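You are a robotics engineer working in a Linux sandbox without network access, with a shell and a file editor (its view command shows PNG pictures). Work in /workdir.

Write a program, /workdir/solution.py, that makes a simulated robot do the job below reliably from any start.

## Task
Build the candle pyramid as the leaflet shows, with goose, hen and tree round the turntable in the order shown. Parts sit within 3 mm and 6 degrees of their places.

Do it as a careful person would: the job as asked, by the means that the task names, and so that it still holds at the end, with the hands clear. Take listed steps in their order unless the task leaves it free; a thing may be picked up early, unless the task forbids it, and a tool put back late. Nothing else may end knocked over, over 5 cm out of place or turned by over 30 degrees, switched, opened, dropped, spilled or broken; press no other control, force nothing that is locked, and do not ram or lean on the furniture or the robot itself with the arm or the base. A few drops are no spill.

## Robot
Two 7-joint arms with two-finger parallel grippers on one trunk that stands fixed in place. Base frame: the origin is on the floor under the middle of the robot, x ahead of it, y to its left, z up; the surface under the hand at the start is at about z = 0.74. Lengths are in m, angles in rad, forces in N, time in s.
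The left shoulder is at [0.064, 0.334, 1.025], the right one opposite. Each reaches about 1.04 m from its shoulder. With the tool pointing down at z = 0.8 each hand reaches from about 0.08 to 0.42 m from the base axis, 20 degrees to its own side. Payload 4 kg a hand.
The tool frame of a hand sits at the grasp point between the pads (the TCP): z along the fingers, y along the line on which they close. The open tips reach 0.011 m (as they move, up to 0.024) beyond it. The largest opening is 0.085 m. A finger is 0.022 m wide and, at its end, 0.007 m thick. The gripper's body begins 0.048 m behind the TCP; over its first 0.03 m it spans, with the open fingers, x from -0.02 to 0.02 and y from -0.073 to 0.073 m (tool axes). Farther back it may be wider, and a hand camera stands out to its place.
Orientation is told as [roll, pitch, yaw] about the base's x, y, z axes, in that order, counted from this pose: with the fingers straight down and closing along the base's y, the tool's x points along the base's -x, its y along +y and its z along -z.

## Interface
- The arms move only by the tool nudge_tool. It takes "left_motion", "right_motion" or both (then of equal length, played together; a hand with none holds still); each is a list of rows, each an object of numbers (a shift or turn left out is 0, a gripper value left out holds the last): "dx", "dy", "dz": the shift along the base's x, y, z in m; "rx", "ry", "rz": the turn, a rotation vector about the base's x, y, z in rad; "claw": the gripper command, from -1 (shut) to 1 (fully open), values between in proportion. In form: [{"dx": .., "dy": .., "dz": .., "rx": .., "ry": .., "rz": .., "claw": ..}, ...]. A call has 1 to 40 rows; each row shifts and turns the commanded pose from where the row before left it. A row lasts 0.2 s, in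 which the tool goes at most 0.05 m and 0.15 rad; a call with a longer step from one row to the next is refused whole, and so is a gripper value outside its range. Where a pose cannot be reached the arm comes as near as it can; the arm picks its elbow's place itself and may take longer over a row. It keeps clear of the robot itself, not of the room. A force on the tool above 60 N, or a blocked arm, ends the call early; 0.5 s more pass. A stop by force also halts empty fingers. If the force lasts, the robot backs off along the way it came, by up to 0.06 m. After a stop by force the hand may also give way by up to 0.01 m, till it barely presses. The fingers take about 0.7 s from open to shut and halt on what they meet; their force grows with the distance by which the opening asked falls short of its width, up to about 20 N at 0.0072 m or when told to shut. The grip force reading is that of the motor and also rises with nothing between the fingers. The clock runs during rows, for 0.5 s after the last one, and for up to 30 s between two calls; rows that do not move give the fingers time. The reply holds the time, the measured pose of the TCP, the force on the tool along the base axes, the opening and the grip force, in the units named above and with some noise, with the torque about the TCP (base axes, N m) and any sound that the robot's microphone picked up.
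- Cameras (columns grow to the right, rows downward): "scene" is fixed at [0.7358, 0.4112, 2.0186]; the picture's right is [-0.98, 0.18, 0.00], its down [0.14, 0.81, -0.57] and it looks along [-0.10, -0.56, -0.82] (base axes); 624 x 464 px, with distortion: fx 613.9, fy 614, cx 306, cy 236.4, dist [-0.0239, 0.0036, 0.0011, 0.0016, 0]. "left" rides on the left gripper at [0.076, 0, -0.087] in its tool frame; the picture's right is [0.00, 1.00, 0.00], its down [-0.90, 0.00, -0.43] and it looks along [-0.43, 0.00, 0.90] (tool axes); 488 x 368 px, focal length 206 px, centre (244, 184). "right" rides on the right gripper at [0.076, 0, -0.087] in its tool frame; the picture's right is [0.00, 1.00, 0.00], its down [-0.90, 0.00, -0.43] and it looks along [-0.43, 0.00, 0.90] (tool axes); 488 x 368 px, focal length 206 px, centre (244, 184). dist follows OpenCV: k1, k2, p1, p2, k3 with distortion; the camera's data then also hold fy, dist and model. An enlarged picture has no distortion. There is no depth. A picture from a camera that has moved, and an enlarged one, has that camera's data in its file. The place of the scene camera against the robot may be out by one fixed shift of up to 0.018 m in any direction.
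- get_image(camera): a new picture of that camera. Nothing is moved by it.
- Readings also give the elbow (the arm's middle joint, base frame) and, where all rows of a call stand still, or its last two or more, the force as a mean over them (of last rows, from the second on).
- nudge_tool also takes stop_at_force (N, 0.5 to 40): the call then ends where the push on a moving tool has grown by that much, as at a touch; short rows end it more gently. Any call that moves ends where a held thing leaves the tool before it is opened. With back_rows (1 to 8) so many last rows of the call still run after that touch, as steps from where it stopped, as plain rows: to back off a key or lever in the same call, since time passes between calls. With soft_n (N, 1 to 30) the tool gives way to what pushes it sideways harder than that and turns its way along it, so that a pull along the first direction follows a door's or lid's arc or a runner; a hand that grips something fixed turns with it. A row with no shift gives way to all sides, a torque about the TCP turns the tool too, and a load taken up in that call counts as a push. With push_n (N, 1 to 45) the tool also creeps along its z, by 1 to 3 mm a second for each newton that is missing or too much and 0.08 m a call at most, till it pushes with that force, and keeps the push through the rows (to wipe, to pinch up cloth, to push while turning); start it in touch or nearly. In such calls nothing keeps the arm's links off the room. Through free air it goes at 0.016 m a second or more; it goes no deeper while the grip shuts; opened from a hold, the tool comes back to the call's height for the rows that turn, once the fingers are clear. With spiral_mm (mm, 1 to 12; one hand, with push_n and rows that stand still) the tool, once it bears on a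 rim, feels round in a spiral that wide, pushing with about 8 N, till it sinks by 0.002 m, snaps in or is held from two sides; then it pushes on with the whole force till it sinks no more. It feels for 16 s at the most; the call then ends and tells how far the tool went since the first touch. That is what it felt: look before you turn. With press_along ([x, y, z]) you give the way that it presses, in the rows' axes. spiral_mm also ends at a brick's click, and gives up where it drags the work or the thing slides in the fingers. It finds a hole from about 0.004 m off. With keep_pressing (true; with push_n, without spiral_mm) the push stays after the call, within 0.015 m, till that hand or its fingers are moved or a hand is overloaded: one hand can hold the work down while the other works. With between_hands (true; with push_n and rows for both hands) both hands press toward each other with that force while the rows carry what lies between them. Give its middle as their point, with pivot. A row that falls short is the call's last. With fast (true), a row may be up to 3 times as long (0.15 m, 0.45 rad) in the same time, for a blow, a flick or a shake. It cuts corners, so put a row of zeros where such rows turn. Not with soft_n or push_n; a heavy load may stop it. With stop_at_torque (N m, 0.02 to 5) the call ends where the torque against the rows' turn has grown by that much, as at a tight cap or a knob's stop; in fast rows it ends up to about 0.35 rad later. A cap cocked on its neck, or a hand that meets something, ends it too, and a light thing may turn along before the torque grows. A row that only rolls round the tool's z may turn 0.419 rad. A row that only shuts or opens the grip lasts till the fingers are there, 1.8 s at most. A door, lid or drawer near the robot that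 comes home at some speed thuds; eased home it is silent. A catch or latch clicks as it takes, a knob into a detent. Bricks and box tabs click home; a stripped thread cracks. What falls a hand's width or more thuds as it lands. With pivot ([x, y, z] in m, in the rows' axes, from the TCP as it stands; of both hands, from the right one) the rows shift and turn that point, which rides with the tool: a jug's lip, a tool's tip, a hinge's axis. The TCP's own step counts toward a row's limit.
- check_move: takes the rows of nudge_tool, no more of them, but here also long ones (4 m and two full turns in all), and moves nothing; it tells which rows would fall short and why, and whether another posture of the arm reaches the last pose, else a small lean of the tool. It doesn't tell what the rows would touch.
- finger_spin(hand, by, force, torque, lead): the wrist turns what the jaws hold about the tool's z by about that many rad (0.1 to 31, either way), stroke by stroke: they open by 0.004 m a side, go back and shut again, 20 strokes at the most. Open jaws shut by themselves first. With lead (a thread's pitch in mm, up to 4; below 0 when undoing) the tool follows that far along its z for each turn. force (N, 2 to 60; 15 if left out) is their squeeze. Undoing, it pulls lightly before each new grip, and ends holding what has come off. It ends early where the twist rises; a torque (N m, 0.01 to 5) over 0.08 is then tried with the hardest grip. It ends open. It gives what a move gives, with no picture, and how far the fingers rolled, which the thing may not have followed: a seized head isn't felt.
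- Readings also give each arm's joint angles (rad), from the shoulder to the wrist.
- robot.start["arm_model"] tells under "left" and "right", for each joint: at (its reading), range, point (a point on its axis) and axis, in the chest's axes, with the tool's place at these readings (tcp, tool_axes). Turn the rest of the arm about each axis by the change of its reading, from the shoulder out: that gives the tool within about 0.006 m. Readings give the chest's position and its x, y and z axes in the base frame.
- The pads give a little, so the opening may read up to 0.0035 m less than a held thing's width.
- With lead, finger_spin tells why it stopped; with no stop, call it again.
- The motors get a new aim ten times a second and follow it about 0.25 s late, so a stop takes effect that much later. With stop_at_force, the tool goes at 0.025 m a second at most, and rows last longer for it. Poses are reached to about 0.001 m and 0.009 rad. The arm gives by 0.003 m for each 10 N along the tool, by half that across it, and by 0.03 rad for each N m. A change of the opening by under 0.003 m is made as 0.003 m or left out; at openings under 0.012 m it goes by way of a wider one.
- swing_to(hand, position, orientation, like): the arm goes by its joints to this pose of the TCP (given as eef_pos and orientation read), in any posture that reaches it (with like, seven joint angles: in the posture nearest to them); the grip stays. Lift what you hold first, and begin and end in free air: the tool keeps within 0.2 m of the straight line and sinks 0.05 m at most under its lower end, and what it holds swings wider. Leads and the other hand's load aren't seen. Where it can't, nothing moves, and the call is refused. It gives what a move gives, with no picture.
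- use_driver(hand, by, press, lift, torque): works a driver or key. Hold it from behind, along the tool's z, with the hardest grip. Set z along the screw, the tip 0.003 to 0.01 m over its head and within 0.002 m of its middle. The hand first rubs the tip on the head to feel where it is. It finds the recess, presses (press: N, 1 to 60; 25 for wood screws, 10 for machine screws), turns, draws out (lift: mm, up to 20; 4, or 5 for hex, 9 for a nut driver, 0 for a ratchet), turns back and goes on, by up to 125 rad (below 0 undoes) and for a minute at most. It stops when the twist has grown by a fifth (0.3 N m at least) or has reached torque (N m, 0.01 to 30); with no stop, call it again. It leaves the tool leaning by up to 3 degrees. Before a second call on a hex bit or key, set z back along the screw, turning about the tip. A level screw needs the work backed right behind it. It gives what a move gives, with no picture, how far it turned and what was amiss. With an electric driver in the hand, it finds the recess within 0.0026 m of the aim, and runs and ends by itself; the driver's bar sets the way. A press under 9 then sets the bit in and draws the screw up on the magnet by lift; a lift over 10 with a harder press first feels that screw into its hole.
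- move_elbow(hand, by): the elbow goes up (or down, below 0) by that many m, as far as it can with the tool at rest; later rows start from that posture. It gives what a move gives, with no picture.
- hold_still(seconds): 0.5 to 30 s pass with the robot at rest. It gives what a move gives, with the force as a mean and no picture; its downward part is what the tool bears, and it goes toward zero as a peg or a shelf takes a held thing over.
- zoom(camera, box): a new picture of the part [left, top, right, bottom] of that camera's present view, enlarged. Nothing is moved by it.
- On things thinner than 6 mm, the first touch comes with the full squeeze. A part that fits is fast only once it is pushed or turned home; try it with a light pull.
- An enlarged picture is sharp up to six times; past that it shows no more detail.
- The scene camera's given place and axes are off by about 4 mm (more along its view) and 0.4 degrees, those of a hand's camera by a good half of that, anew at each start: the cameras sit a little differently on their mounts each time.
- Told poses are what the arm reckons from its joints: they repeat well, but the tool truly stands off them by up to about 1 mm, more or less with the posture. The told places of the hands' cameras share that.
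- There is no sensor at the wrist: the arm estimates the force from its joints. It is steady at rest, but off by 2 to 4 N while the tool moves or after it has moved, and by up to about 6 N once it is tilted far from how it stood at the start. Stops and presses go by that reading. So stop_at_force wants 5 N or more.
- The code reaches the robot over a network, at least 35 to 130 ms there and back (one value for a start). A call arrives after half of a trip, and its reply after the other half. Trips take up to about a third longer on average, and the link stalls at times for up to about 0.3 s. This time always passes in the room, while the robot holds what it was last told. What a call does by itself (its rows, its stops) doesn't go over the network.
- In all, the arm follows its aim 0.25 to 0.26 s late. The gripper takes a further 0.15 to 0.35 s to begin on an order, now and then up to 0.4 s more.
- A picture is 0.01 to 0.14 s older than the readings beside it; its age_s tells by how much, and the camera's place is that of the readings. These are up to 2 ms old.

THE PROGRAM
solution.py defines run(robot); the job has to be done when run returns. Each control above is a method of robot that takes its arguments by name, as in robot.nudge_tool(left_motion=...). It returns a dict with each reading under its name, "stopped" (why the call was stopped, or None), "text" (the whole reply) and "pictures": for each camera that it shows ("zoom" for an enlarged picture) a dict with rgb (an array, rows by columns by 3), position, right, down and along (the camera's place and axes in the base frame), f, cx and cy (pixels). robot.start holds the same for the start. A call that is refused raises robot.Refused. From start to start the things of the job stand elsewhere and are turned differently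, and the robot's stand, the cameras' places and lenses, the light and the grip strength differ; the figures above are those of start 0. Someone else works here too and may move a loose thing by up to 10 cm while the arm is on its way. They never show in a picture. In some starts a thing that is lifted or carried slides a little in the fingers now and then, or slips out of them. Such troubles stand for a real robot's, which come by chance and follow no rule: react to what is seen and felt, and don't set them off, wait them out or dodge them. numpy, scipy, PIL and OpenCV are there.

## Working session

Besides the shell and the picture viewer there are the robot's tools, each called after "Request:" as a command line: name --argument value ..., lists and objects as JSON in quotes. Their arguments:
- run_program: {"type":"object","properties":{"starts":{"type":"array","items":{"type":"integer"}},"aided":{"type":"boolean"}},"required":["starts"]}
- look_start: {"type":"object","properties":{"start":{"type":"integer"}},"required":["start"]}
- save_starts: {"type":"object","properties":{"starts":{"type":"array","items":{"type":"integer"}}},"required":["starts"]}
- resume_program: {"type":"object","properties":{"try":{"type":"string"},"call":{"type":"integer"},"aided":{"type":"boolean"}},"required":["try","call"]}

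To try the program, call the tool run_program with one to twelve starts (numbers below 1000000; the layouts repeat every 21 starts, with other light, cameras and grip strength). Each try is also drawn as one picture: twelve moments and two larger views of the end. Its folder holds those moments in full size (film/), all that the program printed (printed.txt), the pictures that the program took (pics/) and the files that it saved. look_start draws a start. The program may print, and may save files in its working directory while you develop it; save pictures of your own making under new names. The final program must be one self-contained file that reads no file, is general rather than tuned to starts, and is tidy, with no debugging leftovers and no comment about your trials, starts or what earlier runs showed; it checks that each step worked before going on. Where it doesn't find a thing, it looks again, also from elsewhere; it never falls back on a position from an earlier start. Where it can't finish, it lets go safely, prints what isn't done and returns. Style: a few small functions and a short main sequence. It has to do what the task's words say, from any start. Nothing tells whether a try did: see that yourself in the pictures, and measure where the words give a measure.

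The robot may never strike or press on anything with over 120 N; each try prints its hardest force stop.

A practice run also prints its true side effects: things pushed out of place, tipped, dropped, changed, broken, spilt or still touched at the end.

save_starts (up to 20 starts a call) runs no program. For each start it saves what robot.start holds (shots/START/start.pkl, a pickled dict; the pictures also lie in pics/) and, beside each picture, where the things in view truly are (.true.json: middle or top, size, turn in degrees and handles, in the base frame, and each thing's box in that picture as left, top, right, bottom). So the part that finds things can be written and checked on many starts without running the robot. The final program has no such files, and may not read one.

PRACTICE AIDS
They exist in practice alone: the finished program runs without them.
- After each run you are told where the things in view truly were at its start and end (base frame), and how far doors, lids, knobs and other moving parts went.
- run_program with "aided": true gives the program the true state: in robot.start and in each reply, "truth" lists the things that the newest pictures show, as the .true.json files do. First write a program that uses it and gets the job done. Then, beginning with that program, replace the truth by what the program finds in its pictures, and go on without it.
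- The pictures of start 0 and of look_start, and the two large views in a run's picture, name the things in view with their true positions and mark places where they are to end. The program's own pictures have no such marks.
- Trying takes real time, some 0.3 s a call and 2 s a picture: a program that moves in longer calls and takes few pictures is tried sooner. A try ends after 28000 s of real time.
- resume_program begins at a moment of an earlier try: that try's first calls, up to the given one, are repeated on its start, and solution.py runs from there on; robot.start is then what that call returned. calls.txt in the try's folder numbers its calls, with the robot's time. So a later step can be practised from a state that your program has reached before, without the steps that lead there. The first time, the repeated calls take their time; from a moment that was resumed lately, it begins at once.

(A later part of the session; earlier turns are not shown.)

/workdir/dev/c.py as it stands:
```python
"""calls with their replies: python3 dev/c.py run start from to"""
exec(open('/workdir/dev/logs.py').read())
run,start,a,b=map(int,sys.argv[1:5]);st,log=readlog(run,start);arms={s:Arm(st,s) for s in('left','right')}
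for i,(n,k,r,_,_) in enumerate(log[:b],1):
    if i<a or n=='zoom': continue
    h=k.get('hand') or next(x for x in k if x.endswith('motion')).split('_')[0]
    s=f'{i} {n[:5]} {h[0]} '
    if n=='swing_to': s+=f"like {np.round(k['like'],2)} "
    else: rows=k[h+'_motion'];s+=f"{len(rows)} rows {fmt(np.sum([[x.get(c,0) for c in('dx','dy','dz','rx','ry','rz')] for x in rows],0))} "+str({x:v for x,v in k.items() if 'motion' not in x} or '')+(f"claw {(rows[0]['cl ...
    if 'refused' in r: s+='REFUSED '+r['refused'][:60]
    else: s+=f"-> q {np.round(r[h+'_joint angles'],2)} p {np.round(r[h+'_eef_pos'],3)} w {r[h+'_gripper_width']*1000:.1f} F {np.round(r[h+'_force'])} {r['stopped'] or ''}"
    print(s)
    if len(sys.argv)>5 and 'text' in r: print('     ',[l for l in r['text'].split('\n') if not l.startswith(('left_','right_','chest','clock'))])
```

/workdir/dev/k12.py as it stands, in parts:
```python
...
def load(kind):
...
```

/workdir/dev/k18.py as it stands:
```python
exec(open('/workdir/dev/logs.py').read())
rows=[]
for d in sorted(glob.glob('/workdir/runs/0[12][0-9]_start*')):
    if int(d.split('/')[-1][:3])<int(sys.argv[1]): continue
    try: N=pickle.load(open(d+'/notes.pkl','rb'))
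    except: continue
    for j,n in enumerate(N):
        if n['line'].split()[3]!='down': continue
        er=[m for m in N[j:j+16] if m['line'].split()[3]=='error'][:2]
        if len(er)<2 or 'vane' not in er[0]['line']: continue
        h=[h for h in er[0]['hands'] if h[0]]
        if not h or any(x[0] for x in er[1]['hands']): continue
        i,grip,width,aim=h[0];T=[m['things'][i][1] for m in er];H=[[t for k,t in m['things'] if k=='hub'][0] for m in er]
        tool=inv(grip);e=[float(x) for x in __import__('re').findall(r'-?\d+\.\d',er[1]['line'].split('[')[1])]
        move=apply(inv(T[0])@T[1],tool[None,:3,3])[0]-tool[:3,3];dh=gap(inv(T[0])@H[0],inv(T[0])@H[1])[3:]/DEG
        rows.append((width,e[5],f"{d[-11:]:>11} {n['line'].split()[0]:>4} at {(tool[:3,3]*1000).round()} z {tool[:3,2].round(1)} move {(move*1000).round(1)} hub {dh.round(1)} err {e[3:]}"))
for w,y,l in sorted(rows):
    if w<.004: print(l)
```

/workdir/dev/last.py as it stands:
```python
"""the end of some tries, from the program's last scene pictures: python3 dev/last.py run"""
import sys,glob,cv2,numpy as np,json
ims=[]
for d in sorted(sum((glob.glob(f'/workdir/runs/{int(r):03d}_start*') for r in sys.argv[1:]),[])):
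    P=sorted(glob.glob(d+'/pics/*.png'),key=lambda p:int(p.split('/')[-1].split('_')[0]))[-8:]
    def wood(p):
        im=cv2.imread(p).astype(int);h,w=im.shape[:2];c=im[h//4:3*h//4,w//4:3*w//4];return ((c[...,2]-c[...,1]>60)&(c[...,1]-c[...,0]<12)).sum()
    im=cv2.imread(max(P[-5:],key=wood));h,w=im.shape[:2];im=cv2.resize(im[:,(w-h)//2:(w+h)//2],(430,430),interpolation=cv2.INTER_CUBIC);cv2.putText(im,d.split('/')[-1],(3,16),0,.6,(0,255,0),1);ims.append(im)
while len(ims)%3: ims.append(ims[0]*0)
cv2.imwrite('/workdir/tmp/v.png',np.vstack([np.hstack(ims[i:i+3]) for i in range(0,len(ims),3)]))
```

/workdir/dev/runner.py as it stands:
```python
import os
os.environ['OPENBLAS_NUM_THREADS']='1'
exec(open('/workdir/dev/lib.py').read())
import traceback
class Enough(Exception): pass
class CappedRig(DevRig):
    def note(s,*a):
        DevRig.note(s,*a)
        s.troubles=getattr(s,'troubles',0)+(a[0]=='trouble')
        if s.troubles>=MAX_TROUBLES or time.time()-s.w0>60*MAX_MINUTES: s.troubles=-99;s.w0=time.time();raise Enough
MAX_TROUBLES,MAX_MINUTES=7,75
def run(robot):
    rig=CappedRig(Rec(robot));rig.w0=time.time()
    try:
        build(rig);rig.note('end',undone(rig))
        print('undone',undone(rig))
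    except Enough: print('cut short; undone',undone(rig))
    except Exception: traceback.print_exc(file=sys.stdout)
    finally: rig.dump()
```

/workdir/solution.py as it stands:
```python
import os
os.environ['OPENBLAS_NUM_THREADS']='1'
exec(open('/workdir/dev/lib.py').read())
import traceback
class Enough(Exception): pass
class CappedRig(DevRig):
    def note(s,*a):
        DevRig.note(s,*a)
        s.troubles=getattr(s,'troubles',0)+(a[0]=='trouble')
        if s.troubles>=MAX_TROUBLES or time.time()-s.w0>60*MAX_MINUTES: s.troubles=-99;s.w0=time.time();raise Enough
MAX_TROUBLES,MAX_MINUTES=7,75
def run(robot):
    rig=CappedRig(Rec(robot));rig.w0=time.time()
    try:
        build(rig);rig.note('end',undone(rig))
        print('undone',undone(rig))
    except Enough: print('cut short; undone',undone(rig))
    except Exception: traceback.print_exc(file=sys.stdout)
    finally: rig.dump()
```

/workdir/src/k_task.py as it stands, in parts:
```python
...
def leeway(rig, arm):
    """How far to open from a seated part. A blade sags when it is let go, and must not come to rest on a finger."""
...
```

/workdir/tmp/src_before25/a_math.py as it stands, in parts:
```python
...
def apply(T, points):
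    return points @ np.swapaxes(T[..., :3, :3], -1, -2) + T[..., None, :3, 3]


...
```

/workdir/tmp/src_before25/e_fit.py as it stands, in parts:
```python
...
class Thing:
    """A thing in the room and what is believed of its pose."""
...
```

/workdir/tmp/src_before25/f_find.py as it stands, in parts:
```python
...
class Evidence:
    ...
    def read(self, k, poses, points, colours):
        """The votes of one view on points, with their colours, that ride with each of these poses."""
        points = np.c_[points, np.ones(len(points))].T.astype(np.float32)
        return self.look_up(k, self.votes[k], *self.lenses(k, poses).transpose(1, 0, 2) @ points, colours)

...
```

```bash
cd /workdir && export OPENBLAS_NUM_THREADS=1 && cat > dev/k19.py <<'E'
exec(open('/workdir/dev/logs.py').read())
import types, collections
out=[]
for d in sorted(glob.glob('/workdir/runs/0[12][0-9]_start*')):
    if int(d.split('/')[-1][:3])<int(sys.argv[1]): continue
    try: N=pickle.load(open(d+'/notes.pkl','rb'))
    except: continue
    for j,n in enumerate(N):
        if n['line'].split()[3]!='down': continue
        er=[m for m in N[j:j+16] if m['line'].split()[3]=='error'][:2]
        if len(er)<2 or 'vane' not in er[0]['line']: continue
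        h=[h for h in er[0]['hands'] if h[0]]
        if not h: continue
        i,grip,width,aim=h[0]
        if width>.004: continue
        things=[Thing(k,T) for k,T in er[0]['things']]
        rig=types.SimpleNamespace(table=types.SimpleNamespace(height=things[0].T[2,3]),things=things)
        rig.clouds=lambda without=(),things=things:[apply(t.T,t.shape.skin[:,:3]) for t in things if t not in without]
        arm=types.SimpleNamespace(held=things[i],width=width,aim=aim)
        t0=time.time();out.append(round(leeway(rig,arm)/MM));dt=time.time()-t0
print(collections.Counter(out),dt)
E
python3 dev/k19.py 17
```

```text
Counter({30: 52}) 0.018988847732543945
```

```bash
cd /workdir && cp dev/runner.py solution.py
```

```text
(no output)
```

Request:
run_program --starts '[47,36,58]'

```text
start 47: the program ran to its end; ended at 1266 s after 843 calls; force stops 0; side effects: none; picture: runs/025_start47/film.png
truly, at the start (base frame, m): pyramid base middle [0.651, -0.412, 0.764], turned -138.0 degrees; turned column middle [0.822, -0.167, 0.82], turned -130.0 degrees; pyramid candle middle [0.777, -0.128, 0.791], turned -130.0 degrees; turned column middle [0.787, -0.209, 0.82], turned -130.0 degrees; pyramid candle middle [0.741, -0.17, 0.791], turned -130.0 degrees; turned column middle [0.751, -0.251, 0.82], turned -130.0 degrees; pyramid candle middle [0.705, -0.212, 0.791], turned -130.0 degrees; pyramid turntable middle [0.941, -0.016, 0.822], turned 34.0 degrees; wooden goose middle [0.323, -0.55, 0.765], turned 127.0 degrees; wooden hen middle [0.497, -0.495, 0.759], turned 106.0 degrees; wooden apple tree middle [0.535, -0.301, 0.765], turned 58.0 degrees; pyramid yoke middle [0.972, -0.267, 0.748], turned 94.0 degrees; vane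 hub middle [0.283, -0.62, 0.767], turned -41.0 degrees; pyramid vane middle [0.748, -0.574, 0.751], turned 4.0 degrees; pyramid vane middle [0.418, -0.568, 0.751], turned -172.0 degrees; pyramid vane middle [0.582, -0.728, 0.753], turned 139.0 degrees
truly, at the end (base frame, m): pyramid base middle [0.651, -0.412, 0.764], turned -138.0 degrees; turned column middle [0.701, -0.467, 0.837], turned -74.0 degrees; pyramid candle middle [0.744, -0.392, 0.809], turned -116.0 degrees; turned column middle [0.579, -0.427, 0.837], turned -170.0 degrees; pyramid candle middle [0.588, -0.343, 0.809], turned -157.0 degrees; turned column middle [0.674, -0.342, 0.837], turned -152.0 degrees; pyramid candle middle [0.623, -0.501, 0.809], turned -142.0 degrees; pyramid turntable middle [0.651, -0.412, 0.853], turned -29.0 degrees; wooden goose middle [0.635, -0.383, 0.818], turned -149.0 degrees; wooden hen middle [0.634, -0.441, 0.812], turned -29.0 degrees; wooden apple tree middle [0.685, -0.412, 0.818], turned -92.0 degrees; pyramid yoke middle [0.633, -0.416, 0.895], turned 102.0 degrees; vane hub middle [0.652, -0.412, 0.946], turned -11.0 degrees; pyramid vane middle [0.581, -0.398, 0.944], turned 169.0 degrees; pyramid vane middle [0.723, -0.426, 0.944], turned -11.0 degrees; pyramid vane middle [0.699, -0.358, 0.944], turned 49.0 degrees
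Setback: the right hand did not get its hold on the goose.
Setback: the hub is not where it was.
undone []

start 36: the program ran to its end; ended at 1185 s after 800 calls; force stops 0; side effects: none; picture: runs/025_start36/film.png
truly, at the start (base frame, m): pyramid base middle [0.704, 0.108, 0.764], turned -82.0 degrees; turned column middle [0.609, 0.418, 0.82], turned -80.0 degrees; pyramid candle middle [0.549, 0.408, 0.791], turned -80.0 degrees; turned column middle [0.618, 0.364, 0.82], turned -80.0 degrees; pyramid candle middle [0.559, 0.353, 0.791], turned -80.0 degrees; turned column middle [0.628, 0.31, 0.82], turned -80.0 degrees; pyramid candle middle [0.569, 0.299, 0.791], turned -80.0 degrees; pyramid turntable middle [0.537, 0.624, 0.819], turned 121.0 degrees; wooden goose middle [0.555, -0.165, 0.765], turned 173.0 degrees; wooden hen middle [0.615, -0.147, 0.759], turned -24.0 degrees; wooden apple tree middle [0.53, -0.267, 0.765], turned -132.0 degrees; pyramid yoke middle [0.799, 0.436, 0.749], turned 166.0 degrees; vane hub middle [0.577, -0.37, 0.767], turned -163.0 degrees; pyramid vane middle [0.879, -0.151, 0.751], turned 82.0 degrees; pyramid vane middle [0.895, 0.023, 0.751], turned -130.0 degrees; pyramid vane middle [0.753, -0.176, 0.772], turned -1.0 degrees
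truly, at the end (base frame, m): pyramid base middle [0.704, 0.108, 0.764], turned -82.0 degrees; turned column middle [0.776, 0.118, 0.837], turned 108.0 degrees; pyramid candle middle [0.761, 0.035, 0.809], turned -92.0 degrees; turned column middle [0.658, 0.167, 0.837], turned -119.0 degrees; pyramid candle middle [0.61, 0.095, 0.809], turned -156.0 degrees; turned column middle [0.676, 0.04, 0.837], turned -70.0 degrees; pyramid candle middle [0.739, 0.195, 0.809], turned -104.0 degrees; pyramid turntable middle [0.703, 0.108, 0.853], turned 113.0 degrees; wooden goose middle [0.677, 0.129, 0.818], turned -128.0 degrees; wooden hen middle [0.697, 0.075, 0.812], turned -7.0 degrees; wooden apple tree middle [0.735, 0.122, 0.818], turned -98.0 degrees; pyramid yoke middle [0.696, 0.091, 0.895], turned 158.0 degrees; vane hub middle [0.703, 0.108, 0.946], turned -37.0 degrees; pyramid vane middle [0.77, 0.136, 0.944], turned 23.0 degrees; pyramid vane middle [0.713, 0.18, 0.944], turned 83.0 degrees; pyramid vane middle [0.646, 0.151, 0.944], turned 143.0 degrees
Setback: the vane is not where it was.
undone []

start 58: the program ran to its end; ended at 1033 s after 767 calls; force stops 0; side effects: none; picture: runs/025_start58/film.png
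truly, at the start (base frame, m): pyramid base middle [0.473, 0.721, 0.764], turned -133.0 degrees; turned column middle [0.245, 0.712, 0.82], turned -53.0 degrees; pyramid candle middle [0.197, 0.676, 0.791], turned -53.0 degrees; turned column middle [0.278, 0.668, 0.82], turned -53.0 degrees; pyramid candle middle [0.23, 0.632, 0.791], turned -53.0 degrees; turned column middle [0.311, 0.624, 0.82], turned -53.0 degrees; pyramid candle middle [0.263, 0.588, 0.791], turned -53.0 degrees; pyramid turntable middle [0.049, 0.837, 0.819], turned -18.0 degrees; wooden goose middle [0.435, 0.488, 0.765], turned 69.0 degrees; wooden hen middle [0.651, 0.236, 0.759], turned 132.0 degrees; wooden apple tree middle [0.394, 0.52, 0.765], turned -152.0 degrees; pyramid yoke middle [0.326, 0.917, 0.751], turned 54.0 degrees; vane hub middle [0.706, 0.184, 0.767], turned -95.0 degrees; pyramid vane middle [0.692, 0.611, 0.751], turned -100.0 degrees; pyramid vane middle [0.633, 0.506, 0.772], turned 54.0 degrees; pyramid vane middle [0.651, 0.365, 0.751], turned 106.0 degrees
truly, at the end (base frame, m): pyramid base middle [0.473, 0.721, 0.764], turned -133.0 degrees; turned column middle [0.402, 0.7, 0.837], turned -46.0 degrees; pyramid candle middle [0.405, 0.785, 0.809], turned -89.0 degrees; turned column middle [0.49, 0.793, 0.837], turned -26.0 degrees; pyramid candle middle [0.564, 0.748, 0.809], turned -61.0 degrees; turned column middle [0.527, 0.67, 0.837], turned 63.0 degrees; pyramid candle middle [0.451, 0.629, 0.809], turned -92.0 degrees; pyramid turntable middle [0.473, 0.72, 0.853], turned -53.0 degrees; wooden goose middle [0.503, 0.706, 0.818], turned 67.0 degrees; wooden hen middle [0.471, 0.754, 0.812], turned -174.0 degrees; wooden apple tree middle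 [0.446, 0.701, 0.818], turned -53.0 degrees; pyramid yoke middle [0.455, 0.716, 0.895], turned 107.0 degrees; vane hub middle [0.473, 0.721, 0.946], turned -172.0 degrees; pyramid vane middle [0.429, 0.778, 0.944], turned 128.0 degrees; pyramid vane middle [0.5, 0.788, 0.944], turned 68.0 degrees; pyramid vane middle [0.402, 0.711, 0.944], turned -172.0 degrees
undone []
```

```bash
cd /workdir && export OPENBLAS_NUM_THREADS=1 && python3 dev/k18.py 25 | cut -c1-170; for s in 47 36 58; do echo == $s; grep -E "trouble|review|down True" runs/025_start$s/notes.txt | cut -c1-150; done; python3 dev/last.py 25
```

```text
025_start36  778 at [93. 14. 14.] z [ 0.  -0.8 -0.5] move [ 2.6 -5.5 -5.5] hub [ 0.7 -2.  -3.9] err [0.2, 3.1, -4.1]
025_start58  657 at [105.   1.   6.] z [-1.  -0.1 -0.1] move [ 0.4 -4.  -5.8] hub [-0.1  0.9 -0.2] err [-0.0, 2.8, -2.6]
025_start58  750 at [105.   4.   5.] z [-1.  -0.1 -0.1] move [  1.8   0.8 -16.1] hub [-0.3  4.2  0.7] err [-0.1, 3.1, -1.1]
025_start36  587 at [83. 13. 14.] z [ 0.3 -0.8 -0.5] move [ 1.8 -0.4 -7. ] hub [0.4 0.5 0.1] err [0.2, 3.6, -0.2]
025_start36  639 at [54. 16. 13.] z [-0.  -0.9 -0.5] move [ 2.2 -0.9 -5.4] hub [ 1.3  1.8 -0.5] err [0.5, 2.6, -0.2]
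025_start47  758 at [88. 14. 14.] z [-0.  -0.8 -0.5] move [ 1.2  0.1 -8.3] hub [-0.   0.8 -0. ] err [-0.4, 3.5, -0.1]
025_start58  582 at [104.  -6.   0.] z [-0.9  0.4  0.3] move [ 1.2  0.2 -6.3] hub [ 0.  -0.1 -0. ] err [0.1, 3.6, -0.1]
025_start47  643 at [55. 15. 14.] z [-0.  -0.8 -0.5] move [ 3.5 -0.6 -7.6] hub [1.  1.7 0. ] err [-0.4, 3.4, -0.0]
025_start36  704 at [87. 15. 15.] z [-0.  -0.8 -0.5] move [ 0.8  0.6 -4.5] hub [0.2 0.2 0. ] err [-0.2, 3.2, 0.3]
025_start47  690 at [99. 10. 11.] z [-0.6 -0.6 -0.4] move [  1.9   0.  -12.5] hub [-0.3  1.8 -0. ] err [0.5, 3.1, 0.4]
025_start47  823 at [106.  -3.   4.] z [-1.   0.1  0.1] move [  0.7   2.4 -13.8] hub [-0.2  3.2  2.7] err [0.1, 3.4, 0.4]
== 47
131 t=204 c=118 trouble the right hand did not get its hold on the goose
144 t=214 c=119 review v75,76,77,78,79,80,81,82,83,84 []
401 t=585 c=199 down True [-0.4 -0.5 13.5 | -0.3 -0.1 0.0]
489 t=687 c=216 trouble the hub is not where it was
500 t=699 c=217 review v247,248,249,250,251,252,253,254 [hub]
843 t=1265 c=316 review v375,376,377,378,379 []
== 36
302 t=434 c=187 down True [0.3 -0.1 9.7 | 0.1 -0.2 0.0]
530 t=703 c=240 trouble the vane is not where it was
539 t=713 c=242 review v266,267,268,269,270,271,272 [vane]
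764 t=1146 c=345 down True [-0.1 0.6 15.1 | -0.0 0.3 -0.0]
800 t=1184 c=355 review v360,361,362,363,364 []
== 58
767 t=1032 c=272 review v353,354,355,356,357 []
```

View /workdir/tmp/v.png

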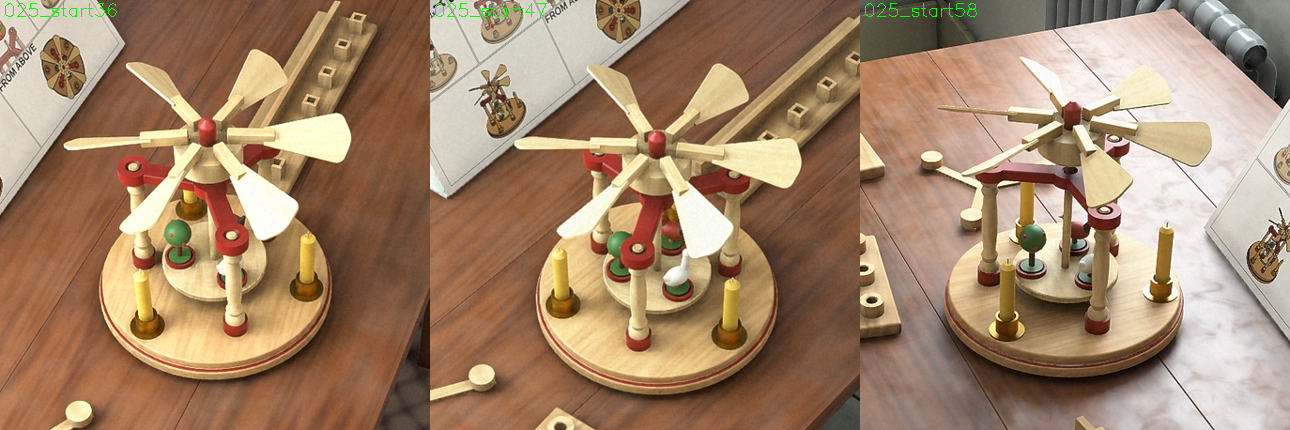

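```bash
cd /workdir && python3 dev/n.py 25 36 752 800 | cut -c1-190; python3 dev/n.py 25 58 650 668 | cut -c1-190
```

```text
753 refused
755 refused
760 locate hub(0.75) v338,339 2 [-0.6 -0.2 0.0 | -0.2 0.1 0.2]
760 vanes hub(0.75) [620.0 120.0 450.0 | -27.5 44.1 35.0] [0 5 1 2 4] 0
760 locate hub(0.75) v338,339 2 [-0.2 -0.1 0.0 | -0.0 0.0 -0.0]
760 locate vane(0.77) v338,339 1 [-3.5 -1.5 -1.7 | 0.3 0.2 -0.3]
760 ends vane(0.77) vane(0.66) 0.2657
760 measure vane(0.74) hub(0.79) v338,339 [-0.2 0.3 -0.2 | 0.0 0.1 -0.0]
763 locate hub(0.75) v340,341 2 [0.2 -0.3 0.2 | -0.1 -0.1 0.3]
763 locate vane(0.75) v340,341 2 [-0.2 0.1 -0.0 | -0.2 -0.1 0.1]
763 measure vane(0.77) hub(0.75) v340,341 [0.0 0.2 -0.1 | 0.1 -0.0 -0.2]
763 aim [-0.4 0.5 22.2 | -0.2 0.0 0.1]
764 down True [-0.1 0.6 15.1 | -0.0 0.3 -0.0]
767 locate hub(0.63) v342,343,344 9 [-3.3 -1.8 1.5 | -2.5 6.5 6.8]
767 locate vane(0.85) v342,343,344 0 [-0.4 0.0 1.0 | -0.1 0.3 0.3]
767 measure vane(0.83) hub(0.62) v342,343,344 [-0.4 0.1 -0.5 | -0.3 0.1 -0.4]
771 locate hub(0.72) v345,346,347 3 [2.0 2.0 0.3 | 2.6 -3.0 -4.4]
771 locate vane(0.81) v345,346,347 0 [-0.3 0.2 -0.6 | -0.0 -0.4 -0.2]
771 measure vane(0.84) hub(0.75) v345,346,347 [-0.1 -0.1 -0.9 | -0.2 0.2 0.0]
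771 aim [-0.1 2.3 20.1 | -1.4 3.1 4.1]
774 locate hub(0.72) v348,349 3 [1.2 -0.0 -1.0 | 1.9 -0.3 1.8]
774 locate vane(0.86) v348,349 0 [-0.2 -0.3 -0.5 | 0.4 -0.0 0.2]
774 measure vane(0.85) hub(0.71) v348,349 [0.2 0.1 -0.1 | -0.3 -0.6 -0.8]
774 aim [-0.4 0.7 21.1 | -0.7 1.2 -0.8]
777 locate hub(0.72) v350,351 3 [0.1 -0.2 0.3 | 0.1 0.0 0.4]
777 locate vane(0.79) v350,351 0 [0.2 0.1 -0.1 | -0.4 0.2 -0.3]
777 measure vane(0.84) hub(0.72) v350,351 [0.1 0.3 -0.2 | -0.1 -0.2 -0.5]
777 aim [0.0 -0.1 20.7 | -0.2 0.4 -0.2]
778 down False [-0.0 0.2 -1.3 | -0.1 -0.1 -0.1]
780 locate hub(0.68) v352,353 6 [-1.9 -0.9 0.5 | -1.5 3.9 5.9]
780 locate vane(0.75) v352,353 2 [0.5 -0.2 0.2 | -0.5 -0.0 0.4]
780 measure vane(0.77) hub(0.64) v352,353 [-0.2 0.1 0.1 | -0.2 -0.7 -1.0]
780 leeway 30
785 locate hub(0.69) v354,355 5 [1.4 1.1 -0.2 | 1.4 -1.2 -1.0]
785 locate vane(0.85) v354,355 1 [0.4 -1.3 -0.7 | 0.1 -0.3 -4.2]
785 measure vane(0.86) hub(0.69) v354,355 [0.4 0.4 -0.1 | 0.1 -0.4 -2.9]
785 plan vane 1.557 right [29] [0.0102] 0
791 locate vane(0.88) v356,357 0 [0.9 -1.1 -0.4 | -0.3 0.1 3.2]
793 locate hub(0.80) v358,359 0 [0.8 -1.1 0.3 | 0.3 -0.2 1.4]
793 locate vane(0.89) v358,359 0 [0.1 -0.0 0.1 | -0.0 0.0 -0.1]
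793 measure vane(0.89) hub(0.79) v358,359 [0.2 -0.2 0.0 | 0.1 0.0 -2.3]
800 spun turntable(0.70) -88 1.562
800 locate hub(0.76) v362 1 [-0.8 0.9 0.2 | -0.3 0.4 -0.9]
800 vanes hub(0.76) [780.0 840.0 860.0 | 43.5 28.6 35.0] [0.0 5000.0 3000.0 | 57.3 114.6 229.2] 0
800 doubted vane(0.82) (np.float64(0.548), np.float64(0.404)) vane(0.89) [0.7 1.0 -0.0 | -0.6 0.6 1.4]
800 doubted vane(0.88) (np.float64(0.5048543689320388), np.float64(0.4368932038834951)) vane(0.90) [0.5 0.7 0.0 | -0.1 0.8 1.3]
800 review v360,361,362,363,364 []
800 end []
652 locate hub(0.84) v316,317,318 0 [0.4 0.3 -0.1 | 0.0 -0.1 1.3]
652 locate vane(0.81) v316,317,318 1 [0.7 -0.6 -0.3 | 0.1 -2.9 1.0]
652 measure vane(0.81) hub(0.84) v316,317,318 [0.2 -0.0 -0.0 | 0.0 0.0 -0.1]
652 aim [0.6 -0.4 6.7 | 1.6 1.4 -0.2]
656 locate hub(0.80) v319,320,321 0 [-0.3 0.3 0.1 | -0.6 0.1 0.8]
656 locate vane(0.83) v319,320,321 0 [0.5 0.2 -0.1 | -0.5 -0.5 -0.1]
656 measure vane(0.84) hub(0.81) v319,320,321 [0.0 -0.0 0.1 | -0.0 0.1 -0.1]
656 aim [0.3 0.2 6.3 | 0.5 0.3 -0.8]
657 down False [-0.3 -0.3 0.1 | -0.1 0.1 -0.1]
660 locate hub(0.77) v322,323,324 1 [-0.6 0.5 -0.2 | 0.3 -0.6 0.9]
660 locate vane(0.82) v322,323,324 2 [0.0 -0.2 -0.4 | 0.1 -0.5 0.2]
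660 measure vane(0.68) hub(0.68) v322,323,324 [-0.3 -0.2 -0.1 | -0.1 0.2 -0.0]
660 leeway 30
666 locate hub(0.78) v325,326,327 0 [0.0 0.5 0.2 | 0.9 -0.3 -0.2]
666 locate vane(0.93) v325,326,327 1 [0.3 1.0 0.3 | -0.3 0.4 -2.6]
666 measure vane(0.92) hub(0.79) v325,326,327 [0.0 0.0 0.1 | 0.0 0.0 0.0]
666 plan vane 103.8 any None [0.0102] 0
667 refused
668 refused
```

```bash
cd /workdir && grep " error " runs/025_start36/notes.txt | tail -5 | cut -c1-150; python3 dev/n.py 25 47 112 160 | cut -c1-190; python3 dev/n.py 25 58 660 700 | cut -c1-150 | tail -22
```

```text
774 t=1154 c=348 error vane(0.86) [-0.7 1.1 19.5 | -1.0 1.0 -0.8]
777 t=1156 c=349 error vane(0.79) [-0.5 -0.6 19.1 | -0.0 0.1 -0.1]
780 t=1160 c=350 error vane(0.75) [0.8 -2.4 -0.4 | -0.3 -3.5 -4.5]
785 t=1165 c=352 error vane(0.85) [0.7 -0.7 1.0 | 0.2 3.1 -4.1]
793 t=1179 c=353 error vane(0.89) [0.8 0.2 0.8 | -0.5 3.7 -0.0]
112 locate turntable(0.69) v65,66,67 5 [0.1 -0.6 0.0 | 0.0 0.1 -0.1]
112 measure turntable(0.68) base(0.74) v65,66,67 [-0.1 -0.3 0.2 | 0.0 0.0 0.0]
112 aim [0.0 -0.2 17.1 | -0.0 -0.1 0.0]
113 down False [-0.4 -0.6 0.1 | -0.0 -0.2 -0.0]
116 locate turntable(0.68) v68,69,70 5 [0.0 -0.5 -0.1 | -0.1 -0.1 -0.1]
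116 measure turntable(0.68) base(0.74) v68,69,70 [0.1 0.2 0.1 | 0.0 -0.1 0.0]
116 leeway 10
122 locate turntable(0.69) v71,72,73 5 [0.4 0.1 -0.4 | 0.0 0.2 -0.1]
122 measure turntable(0.69) base(0.74) v71,72,73 [0.0 0.3 0.1 | -0.0 0.1 -0.1]
122 plan goose 0.9792 right [50] [0.0168] 0
125 locate goose(0.88) v74 0 [0.8 -0.7 0.0 | 0.4 -0.0 -0.8]
125 ends goose(0.88) goose(0.59) 0.2865
128 closed it fell short 0.0053 0.0168
131 trouble the right hand did not get its hold on the goose
131 refused
144 doubted goose(0.88) (np.float64(0.4595959595959596), np.float64(0.4797979797979798)) goose(0.89) [-2.0 2.0 -0.8 | -0.3 -0.2 1.0]
144 review v75,76,77,78,79,80,81,82,83,84 []
144 plan goose 1.698 right [50] [0.0168] 0
148 locate goose(0.89) v85,86 0 [-1.1 1.6 -0.0 | -0.1 -0.1 -0.2]
151 closed None 0.0168 0.0168
152 plan goose 0.4886 right [112] [0.0168] 0
152 refused
154 refused
159 locate turntable(0.65) v87,88 7 [0.1 0.3 -0.5 | 0.3 0.4 -0.2]
159 locate goose(0.84) v87,88 0 [-0.5 -0.3 -0.5 | 0.2 -0.6 0.7]
159 measure goose(0.84) turntable(0.65) v87,88 [-0.0 0.2 -0.2 | 0.0 0.1 -0.0]
660 locate hub(0.77) v322,323,324 1 [-0.6 0.5 -0.2 | 0.3 -0.6 0.9]
660 locate vane(0.82) v322,323,324 2 [0.0 -0.2 -0.4 | 0.1 -0.5 0.2]
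660 measure vane(0.68) hub(0.68) v322,323,324 [-0.3 -0.2 -0.1 | -0.1 0.2 -0.0]
660 leeway 30
666 locate hub(0.78) v325,326,327 0 [0.0 0.5 0.2 | 0.9 -0.3 -0.2]
666 locate vane(0.93) v325,326,327 1 [0.3 1.0 0.3 | -0.3 0.4 -2.6]
666 measure vane(0.92) hub(0.79) v325,326,327 [0.0 0.0 0.1 | 0.0 0.0 0.0]
666 plan vane 103.8 any None [0.0102] 0
667 refused
668 refused
674 locate vane(0.90) v328,329 0 [1.1 0.2 -1.0 | 0.1 -0.4 -0.2]
674 ends vane(0.90) vane(0.85) 0.04816
677 closed None 0.0144 0.01351
678 plan vane 6.016 left [197 175] [0.0135 0.0025] -132.8
683 plan vane 2.907 left [19] [0.0102] -25.95
689 closed None 0.0156 0.0158
695 locate hub(0.86) v330,331 0 [0.6 -0.3 0.3 | -0.1 -0.3 0.3]
695 vanes hub(0.86) [770.0 780.0 610.0 | 38.4 49.3 -31.5] [0 1 2 3 4] 0
695 spin hub(0.86) v330,331 [0.6 -0.3 0.3 | 1.5 -0.7 -25.5]
695 plan vane 7.358 left [9 175] [0.0102 0.0025] -93.98
700 closed None 0.0156 0.0158
```

```bash
cd /workdir && python3 dev/c.py 25 47 121 132 | cut -c1-260; sed -n 122,133p runs/025_start47/calls.txt | cut -c1-250
```

```text
123 nudge r 1 rows [0.0 0.0 0.0 | 0.0 0.0 0.0] claw 27 -> q [-0.81  1.08 -0.    1.06 -0.92  1.56 -1.47] p [ 0.609 -0.544  0.894] w 26.8 F [-3. -2. -1.] 
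124 swing r like [-0.77  0.83  0.    1.5  -0.07  1.33 -0.1 ] -> q [-0.77  0.83  0.01  1.5  -0.08  1.34 -0.1 ] p [ 0.35  -0.583  0.826] w 26.8 F [-2. -2. -1.] 
126 nudge r 2 rows [-8.9 10.5 -26.3 | 0.4 -0.0 -0.8] -> q [-0.77  0.85  0.01  1.57 -0.08  1.25 -0.1 ] p [ 0.341 -0.572  0.8  ] w 26.8 F [-2.  1. -1.] 
127 nudge r 5 rows [-7.5 9.9 -21.4 | 0.0 0.0 0.0] {'stop_at_force': 10}-> q [-0.76  0.87  0.01  1.62 -0.09  1.17 -0.09] p [ 0.333 -0.562  0.777] w 26.8 F [-2. -0. -2.] 
128 nudge r 1 rows [0.0 0.0 0.0 | 0.0 0.0 0.0] claw 0 -> q [-0.77  0.86  0.01  1.61 -0.09  1.19 -0.09] p [ 0.337 -0.566  0.786] w 5.3 F [-0. -5. 13.] 
129 nudge r 1 rows [0.0 0.0 0.0 | 0.0 0.0 0.0] claw 27 -> q [-0.77  0.85  0.01  1.6  -0.09  1.2  -0.09] p [ 0.338 -0.568  0.79 ] w 26.8 F [-2. -2. -0.] 
130 nudge r 2 rows [4.9 -6.5 14.3 | 0.0 0.0 0.0] -> q [-0.77  0.86  0.01  1.59 -0.09  1.22 -0.09] p [ 0.338 -0.568  0.791] w 26.8 F [-3. -2. -2.] 
131 nudge r 2 rows [11.8 -15.5 33.2 | 0.0 0.0 0.0] -> q [-0.77  0.83  0.02  1.49 -0.08  1.34 -0.1 ] p [ 0.351 -0.584  0.825] w 26.8 F [-4. -2. -1.] 
132 swing l like [0.39 0.62 0.08 1.25 0.7  0.94 0.85] -> q [0.38 0.62 0.09 1.25 0.7  0.94 0.86] p [0.742 0.274 1.046] w 18.4 F [ 1. -0. -0.] 
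122 183.9 s zoom
123 189.7 s nudge_tool
124 194.8 s swing_to
125 194.9 s zoom
126 196.1 s nudge_tool
127 197.7 s nudge_tool
128 199.1 s nudge_tool
129 201.2 s nudge_tool
130 203.1 s nudge_tool
131 204.1 s nudge_tool
132 207.1 s swing_to
133 209.9 s swing_to
```

```bash
cd /workdir && export OPENBLAS_NUM_THREADS=1 && python3 dev/build.py install && wc -l solution.py && python3 -c "
import ast,re
s=open('solution.py').read();ast.parse(s)
print(max(map(len,s.splitlines())), [w for w in ('note(','open(','pickle','truth','start0','DEBUG','time.') if w in s])" && sed -n 1,45p solution.py && cp solution.py tmp/final_v2.py
```

```text
2711 lines; longest 130
2711 solution.py
130 []
"""Build the candle pyramid with two arms.

The kit is known by its shapes. It is found in the pictures by colour and fitted to their edges, which also corrects
the cameras. Each part is then picked, passed to the other hand if it has to be, lined up with its seat in close
pictures of both, lowered home and looked at again. After any setback, and at the end, everything is looked over.
The main sequence is at the foot of this file.
"""
import contextlib
import functools
import itertools
import types

import cv2
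import numpy as np
from scipy.sparse.csgraph import dijkstra
from scipy.spatial import ConvexHull, cKDTree
from scipy.spatial.transform import Rotation

MM, DEG = 1e-3, np.pi / 180
X, Y, Z = np.eye(3)
CHANCE = np.random.default_rng(0)

TABLE = 0.74                                        # rough height of the table's top
PIXEL_ORIGIN = 0.5                                  # told centres count from the first pixel's corner
EDGE_FLOOR = 0.012                                  # weakest step of log colour that counts as an edge
SURE = 0.6                                          # share of a thing's edges that must be seen to believe in it
DOUBT = 0.36                                        # share under which a thing is not where it was thought to be
VIEW_SLIP = np.repeat([1 * MM, 0.1 * DEG], 3)       # how far a camera's pose may be out from view to view
HEADROOM = 0.24                                     # height kept over the table while things on it are unknown
TRAVEL_ROOM = 0.02                                  # room kept round the arm and its load on the way
GRIP_ROOM = 2.2 * MM                                # room kept round the fingers as they take or leave a part
GRIP_PLAY = 10 * MM                                 # how much wider than a part the fingers come at it
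STAND_OFF = 0.055                                   # how far back from a part the hand stops to look
HOVER = 0.022                                       # how far over its seat's mouth a part is first held
RAKE = 0.036                                        # how far apart the fingers are as they draw a part nearer
SHUT = 1.2 * MM                                     # fingers that close further than this hold nothing
PASS_COST = 2.5                                     # what passing a part from hand to hand counts for in a plan
SPIN_COST = 0.8                                     # what spinning the turntable or the hub first counts for
PATIENCE = 40                                       # actions without progress before giving up; setbacks count thrice
ARMS_ROOM = 0.05                                    # room that an idle arm leaves for the working one
HANDS_ROOM = 6 * MM                                 # room kept between the two hands


# ---------------------------------------------------------------- rigid motions
```

Request:
run_program --starts '[111,112,113,114,115,116]'

```text
start 111: the program ran to its end; ended at 1032 s after 699 calls; force stops 0; side effects: none; picture: runs/026_start111/film.png
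truly, at the start (base frame, m): pyramid base middle [0.721, 0.105, 0.764], turned -87.0 degrees; turned column middle [0.648, 0.419, 0.82], turned -88.0 degrees; pyramid candle middle [0.588, 0.417, 0.791], turned -88.0 degrees; turned column middle [0.65, 0.364, 0.82], turned -88.0 degrees; pyramid candle middle [0.59, 0.362, 0.791], turned -88.0 degrees; turned column middle [0.652, 0.309, 0.82], turned -88.0 degrees; pyramid candle middle [0.592, 0.307, 0.791], turned -88.0 degrees; pyramid turntable middle [0.69, 0.532, 0.819], turned -59.0 degrees; wooden goose middle [0.585, -0.286, 0.765], turned 97.0 degrees; wooden hen middle [0.546, 0.186, 0.759], turned -140.0 degrees; wooden apple tree middle [0.849, -0.061, 0.765], turned 47.0 degrees; pyramid yoke middle [0.952, 0.358, 0.746], turned -9.0 degrees; vane hub middle [0.548, -0.416, 0.767], turned 4.0 degrees; pyramid vane middle [0.801, -0.251, 0.754], turned -16.0 degrees; pyramid vane middle [0.751, -0.128, 0.772], turned -1.0 degrees; pyramid vane middle [0.751, -0.183, 0.772], turned -1.0 degrees
truly, at the end (base frame, m): pyramid base middle [0.721, 0.105, 0.764], turned -87.0 degrees; turned column middle [0.795, 0.109, 0.837], turned 114.0 degrees; pyramid candle middle [0.627, 0.101, 0.809], turned -146.0 degrees; turned column middle [0.681, 0.167, 0.837], turned -131.0 degrees; pyramid candle middle [0.765, 0.189, 0.809], turned -74.0 degrees; turned column middle [0.687, 0.04, 0.837], turned -77.0 degrees; pyramid candle middle [0.771, 0.026, 0.809], turned -88.0 degrees; pyramid turntable middle [0.721, 0.105, 0.853], turned -50.0 degrees; wooden goose middle [0.716, 0.139, 0.818], turned -169.0 degrees; wooden hen middle [0.693, 0.084, 0.812], turned -51.0 degrees; wooden apple tree middle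 [0.752, 0.094, 0.818], turned 65.0 degrees; pyramid yoke middle [0.74, 0.106, 0.895], turned -88.0 degrees; vane hub middle [0.721, 0.105, 0.946], turned 0.0 degrees; pyramid vane middle [0.685, 0.043, 0.944], turned -120.0 degrees; pyramid vane middle [0.793, 0.105, 0.944], turned 0.0 degrees; pyramid vane middle [0.757, 0.043, 0.944], turned -60.0 degrees
The pyramid is built.

start 112: the program ran to its end; ended at 2063 s after 1136 calls; force stops 0; side effects: none; picture: runs/026_start112/film.png
truly, at the start (base frame, m): pyramid base middle [0.416, 0.642, 0.764], turned -40.0 degrees; turned column middle [0.155, 0.792, 0.82], turned -45.0 degrees; pyramid candle middle [0.113, 0.75, 0.791], turned -45.0 degrees; turned column middle [0.194, 0.753, 0.82], turned -45.0 degrees; pyramid candle middle [0.152, 0.711, 0.791], turned -45.0 degrees; turned column middle [0.233, 0.714, 0.82], turned -45.0 degrees; pyramid candle middle [0.191, 0.672, 0.791], turned -45.0 degrees; pyramid turntable middle [-0.039, 0.818, 0.821], turned -40.0 degrees; wooden goose middle [0.498, 0.421, 0.765], turned 43.0 degrees; wooden hen middle [0.529, 0.226, 0.759], turned -173.0 degrees; wooden apple tree middle [0.514, 0.314, 0.765], turned 84.0 degrees; pyramid yoke middle [0.331, 0.937, 0.751], turned -50.0 degrees; vane hub middle [0.604, 0.268, 0.767], turned 127.0 degrees; pyramid vane middle [0.254, 0.531, 0.751], turned -82.0 degrees; pyramid vane middle [0.585, 0.492, 0.772], turned 52.0 degrees; pyramid vane middle [0.629, 0.458, 0.772], turned 52.0 degrees
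truly, at the end (base frame, m): pyramid base middle [0.416, 0.642, 0.764], turned -42.0 degrees; turned column middle [0.344, 0.657, 0.837], turned 92.0 degrees; pyramid candle middle [0.354, 0.571, 0.809], turned -53.0 degrees; turned column middle [0.53, 0.562, 0.75], turned 121.0 degrees; pyramid candle middle [0.387, 0.731, 0.809], turned -89.0 degrees; turned column middle [0.466, 0.697, 0.837], turned -80.0 degrees; pyramid candle middle [0.509, 0.622, 0.809], turned -88.0 degrees; pyramid turntable middle [0.157, 0.981, 0.819], turned 65.0 degrees; wooden goose middle [0.42, 0.742, 0.778], turned -139.0 degrees; wooden hen middle [0.392, 0.707, 0.778], turned 117.0 degrees; wooden apple tree middle [0.444, 0.669, 0.789], turned 54.0 degrees; pyramid yoke middle [0.147, 0.965, 0.768], turned 97.0 degrees; vane hub middle [0.639, 0.545, 0.767], turned 148.0 degrees; pyramid vane middle [0.544, 0.308, 0.753], turned -162.0 degrees; pyramid vane middle [0.638, 0.475, 0.775], turned -92.0 degrees; pyramid vane middle [0.701, 0.583, 0.766], turned 33.0 degrees
Setback: the vane is not seen where it should be.
Setback: no way was found to bring a hub to its place.
Setback: the hub slipped out of the left hand.
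Setback: the yoke is not seen where it should be.
Setback: the yoke is not seen where it should be.
Setback: no way was found for the left arm.
Not done: turntable, goose, hen, tree, column, yoke, hub, vane

start 113: the program ran to its end; ended at 1048 s after 740 calls; force stops 0; side effects: none; picture: runs/026_start113/film.png
truly, at the start (base frame, m): pyramid base middle [0.734, 0.109, 0.764], turned -98.0 degrees; turned column middle [0.609, 0.419, 0.82], turned -78.0 degrees; pyramid candle middle [0.55, 0.407, 0.791], turned -78.0 degrees; turned column middle [0.62, 0.365, 0.82], turned -78.0 degrees; pyramid candle middle [0.561, 0.353, 0.791], turned -78.0 degrees; turned column middle [0.631, 0.311, 0.82], turned -78.0 degrees; pyramid candle middle [0.572, 0.299, 0.791], turned -78.0 degrees; pyramid turntable middle [0.598, 0.603, 0.819], turned 16.0 degrees; wooden goose middle [0.566, 0.179, 0.765], turned 137.0 degrees; wooden hen middle [0.62, -0.157, 0.759], turned -145.0 degrees; wooden apple tree middle [0.558, 0.046, 0.765], turned 48.0 degrees; pyramid yoke middle [0.814, 0.441, 0.746], turned -157.0 degrees; vane hub middle [0.611, -0.338, 0.767], turned -9.0 degrees; pyramid vane middle [0.751, -0.073, 0.772], turned -1.0 degrees; pyramid vane middle [0.751, -0.128, 0.772], turned -1.0 degrees; pyramid vane middle [0.854, -0.231, 0.751], turned -124.0 degrees
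truly, at the end (base frame, m): pyramid base middle [0.734, 0.109, 0.764], turned -98.0 degrees; turned column middle [0.706, 0.178, 0.837], turned -83.0 degrees; pyramid candle middle [0.791, 0.183, 0.809], turned -61.0 degrees; turned column middle [0.689, 0.051, 0.837], turned -46.0 degrees; pyramid candle middle [0.77, 0.022, 0.809], turned -93.0 degrees; turned column middle [0.807, 0.099, 0.837], turned -72.0 degrees; pyramid candle middle [0.641, 0.121, 0.809], turned -109.0 degrees; pyramid turntable middle [0.734, 0.109, 0.853], turned -31.0 degrees; wooden goose middle [0.719, 0.14, 0.818], turned -150.0 degrees; wooden hen middle [0.715, 0.08, 0.812], turned -33.0 degrees; wooden apple tree middle [0.768, 0.109, 0.818], turned 55.0 degrees; pyramid yoke middle [0.723, 0.094, 0.895], turned 142.0 degrees; vane hub middle [0.734, 0.109, 0.946], turned 32.0 degrees; pyramid vane middle [0.795, 0.148, 0.944], turned 32.0 degrees; pyramid vane middle [0.798, 0.076, 0.944], turned -28.0 degrees; pyramid vane middle [0.674, 0.07, 0.944], turned -148.0 degrees
The pyramid is built.

start 114: the program ran to its end; ended at 1023 s after 725 calls; force stops 0; side effects: none; picture: runs/026_start114/film.png
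truly, at the start (base frame, m): pyramid base middle [0.629, -0.416, 0.764], turned -135.0 degrees; turned column middle [0.744, -0.142, 0.82], turned -139.0 degrees; pyramid candle middle [0.705, -0.096, 0.791], turned -139.0 degrees; turned column middle [0.702, -0.178, 0.82], turned -139.0 degrees; pyramid candle middle [0.663, -0.132, 0.791], turned -139.0 degrees; turned column middle [0.661, -0.214, 0.82], turned -139.0 degrees; pyramid candle middle [0.622, -0.168, 0.791], turned -139.0 degrees; pyramid turntable middle [0.836, 0.041, 0.822], turned 54.0 degrees; wooden goose middle [0.526, -0.306, 0.765], turned 49.0 degrees; wooden hen middle [0.215, -0.651, 0.759], turned -112.0 degrees; wooden apple tree middle [0.253, -0.601, 0.765], turned -70.0 degrees; pyramid yoke middle [0.895, -0.28, 0.749], turned 92.0 degrees; vane hub middle [0.396, -0.37, 0.767], turned -25.0 degrees; pyramid vane middle [0.493, -0.522, 0.772], turned -39.0 degrees; pyramid vane middle [0.554, -0.686, 0.751], turned -136.0 degrees; pyramid vane middle [0.424, -0.608, 0.772], turned -39.0 degrees
truly, at the end (base frame, m): pyramid base middle [0.629, -0.416, 0.764], turned -135.0 degrees; turned column middle [0.648, -0.345, 0.837], turned -155.0 degrees; pyramid candle middle [0.603, -0.507, 0.809], turned -158.0 degrees; turned column middle [0.557, -0.435, 0.837], turned 180.0 degrees; pyramid candle middle [0.562, -0.349, 0.809], turned -152.0 degrees; turned column middle [0.681, -0.468, 0.837], turned -149.0 degrees; pyramid candle middle [0.719, -0.392, 0.809], turned -145.0 degrees; pyramid turntable middle [0.629, -0.417, 0.853], turned 52.0 degrees; wooden goose middle [0.655, -0.44, 0.818], turned 52.0 degrees; wooden hen middle [0.635, -0.383, 0.812], turned 171.0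 degrees; wooden apple tree middle [0.597, -0.429, 0.818], turned 75.0 degrees; pyramid yoke middle [0.61, -0.42, 0.895], turned 105.0 degrees; vane hub middle [0.628, -0.416, 0.946], turned 100.0 degrees; pyramid vane middle [0.696, -0.441, 0.944], turned -20.0 degrees; pyramid vane middle [0.683, -0.37, 0.944], turned 40.0 degrees; pyramid vane middle [0.641, -0.488, 0.944], turned -80.0 degrees
Setback: the column is not seen where it should be.
The pyramid is built.

start 115: the program ran to its end; ended at 1006 s after 731 calls; force stops 0; side effects: none; picture: runs/026_start115/film.png
truly, at the start (base frame, m): pyramid base middle [0.727, 0.044, 0.764], turned -92.0 degrees; turned column middle [0.673, 0.325, 0.82], turned -85.0 degrees; pyramid candle middle [0.613, 0.32, 0.791], turned -85.0 degrees; turned column middle [0.677, 0.27, 0.82], turned -85.0 degrees; pyramid candle middle [0.617, 0.265, 0.791], turned -85.0 degrees; turned column middle [0.682, 0.215, 0.82], turned -85.0 degrees; pyramid candle middle [0.622, 0.21, 0.791], turned -85.0 degrees; pyramid turntable middle [0.597, 0.529, 0.821], turned -150.0 degrees; wooden goose middle [0.563, -0.018, 0.765], turned -177.0 degrees; wooden hen middle [0.601, -0.331, 0.759], turned 67.0 degrees; wooden apple tree middle [0.854, -0.293, 0.765], turned -100.0 degrees; pyramid yoke middle [0.904, 0.379, 0.751], turned 48.0 degrees; vane hub middle [0.57, -0.427, 0.767], turned 19.0 degrees; pyramid vane middle [0.749, -0.145, 0.758], turned -20.0 degrees; pyramid vane middle [0.643, -0.236, 0.748], turned -106.0 degrees; pyramid vane middle [0.733, -0.23, 0.772], turned 2.0 degrees
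truly, at the end (base frame, m): pyramid base middle [0.727, 0.044, 0.764], turned -92.0 degrees; turned column middle [0.693, 0.11, 0.837], turned -103.0 degrees; pyramid candle middle [0.634, 0.048, 0.809], turned -101.0 degrees; turned column middle [0.688, -0.019, 0.837], turned -57.0 degrees; pyramid candle middle [0.778, 0.123, 0.809], turned -81.0 degrees; turned column middle [0.801, 0.041, 0.837], turned -97.0 degrees; pyramid candle middle [0.771, -0.04, 0.809], turned -99.0 degrees; pyramid turntable middle [0.727, 0.044, 0.853], turned 137.0 degrees; wooden goose middle [0.751, 0.067, 0.818], turned 137.0 degrees; wooden hen middle [0.695, 0.053, 0.812], turned -104.0 degrees; wooden apple tree middle [0.738, 0.011, 0.818], turned -64.0 degrees; pyramid yoke middle [0.719, 0.061, 0.895], turned 28.0 degrees; vane hub middle [0.728, 0.044, 0.946], turned 63.0 degrees; pyramid vane middle [0.767, -0.016, 0.944], turned -57.0 degrees; pyramid vane middle [0.694, -0.02, 0.944], turned -118.0 degrees; pyramid vane middle [0.8, 0.047, 0.944], turned 3.0 degrees
The pyramid is built.

start 116: the program ran to its end; ended at 1304 s after 814 calls; force stops 0; side effects: none; picture: runs/026_start116/film.png
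truly, at the start (base frame, m): pyramid base middle [0.651, -0.438, 0.764], turned -135.0 degrees; turned column middle [0.795, -0.175, 0.82], turned -121.0 degrees; pyramid candle middle [0.744, -0.144, 0.791], turned -121.0 degrees; turned column middle [0.767, -0.223, 0.82], turned -121.0 degrees; pyramid candle middle [0.715, -0.192, 0.791], turned -121.0 degrees; turned column middle [0.738, -0.27, 0.82], turned -121.0 degrees; pyramid candle middle [0.687, -0.239, 0.791], turned -121.0 degrees; pyramid turntable middle [0.96, 0.02, 0.819], turned -146.0 degrees; wooden goose middle [0.501, -0.35, 0.765], turned -13.0 degrees; wooden hen middle [0.571, -0.285, 0.759], turned 146.0 degrees; wooden apple tree middle [0.322, -0.663, 0.765], turned -97.0 degrees; pyramid yoke middle [0.982, -0.473, 0.746], turned 116.0 degrees; vane hub middle [0.333, -0.549, 0.767], turned -153.0 degrees; pyramid vane middle [0.393, -0.427, 0.751], turned 8.0 degrees; pyramid vane middle [0.455, -0.6, 0.759], turned -60.0 degrees; pyramid vane middle [0.308, -0.849, 0.751], turned -60.0 degrees
truly, at the end (base frame, m): pyramid base middle [0.651, -0.438, 0.764], turned -135.0 degrees; turned column middle [0.703, -0.491, 0.837], turned -56.0 degrees; pyramid candle middle [0.627, -0.529, 0.809], turned -137.0 degrees; turned column middle [0.579, -0.458, 0.837], turned -178.0 degrees; pyramid candle middle [0.584, -0.372, 0.809], turned -135.0 degrees; turned column middle [0.67, -0.366, 0.837], turned -145.0 degrees; pyramid candle middle [0.741, -0.415, 0.809], turned -134.0 degrees; pyramid turntable middle [0.65, -0.438, 0.853], turned 130.0 degrees; wooden goose middle [0.654, -0.472, 0.818], turned 10.0 degrees; wooden hen middle [0.678, -0.418, 0.812], turned 130.0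 degrees; wooden apple tree middle [0.619, -0.427, 0.818], turned -7.0 degrees; pyramid yoke middle [0.632, -0.443, 0.895], turned 105.0 degrees; vane hub middle [0.65, -0.439, 0.946], turned 158.0 degrees; pyramid vane middle [0.641, -0.367, 0.944], turned 98.0 degrees; pyramid vane middle [0.583, -0.413, 0.944], turned 159.0 degrees; pyramid vane middle [0.594, -0.484, 0.944], turned -141.0 degrees
Setback: the hub is not where it was.
Setback: the vane slipped out of the right hand.
The pyramid is built.
```

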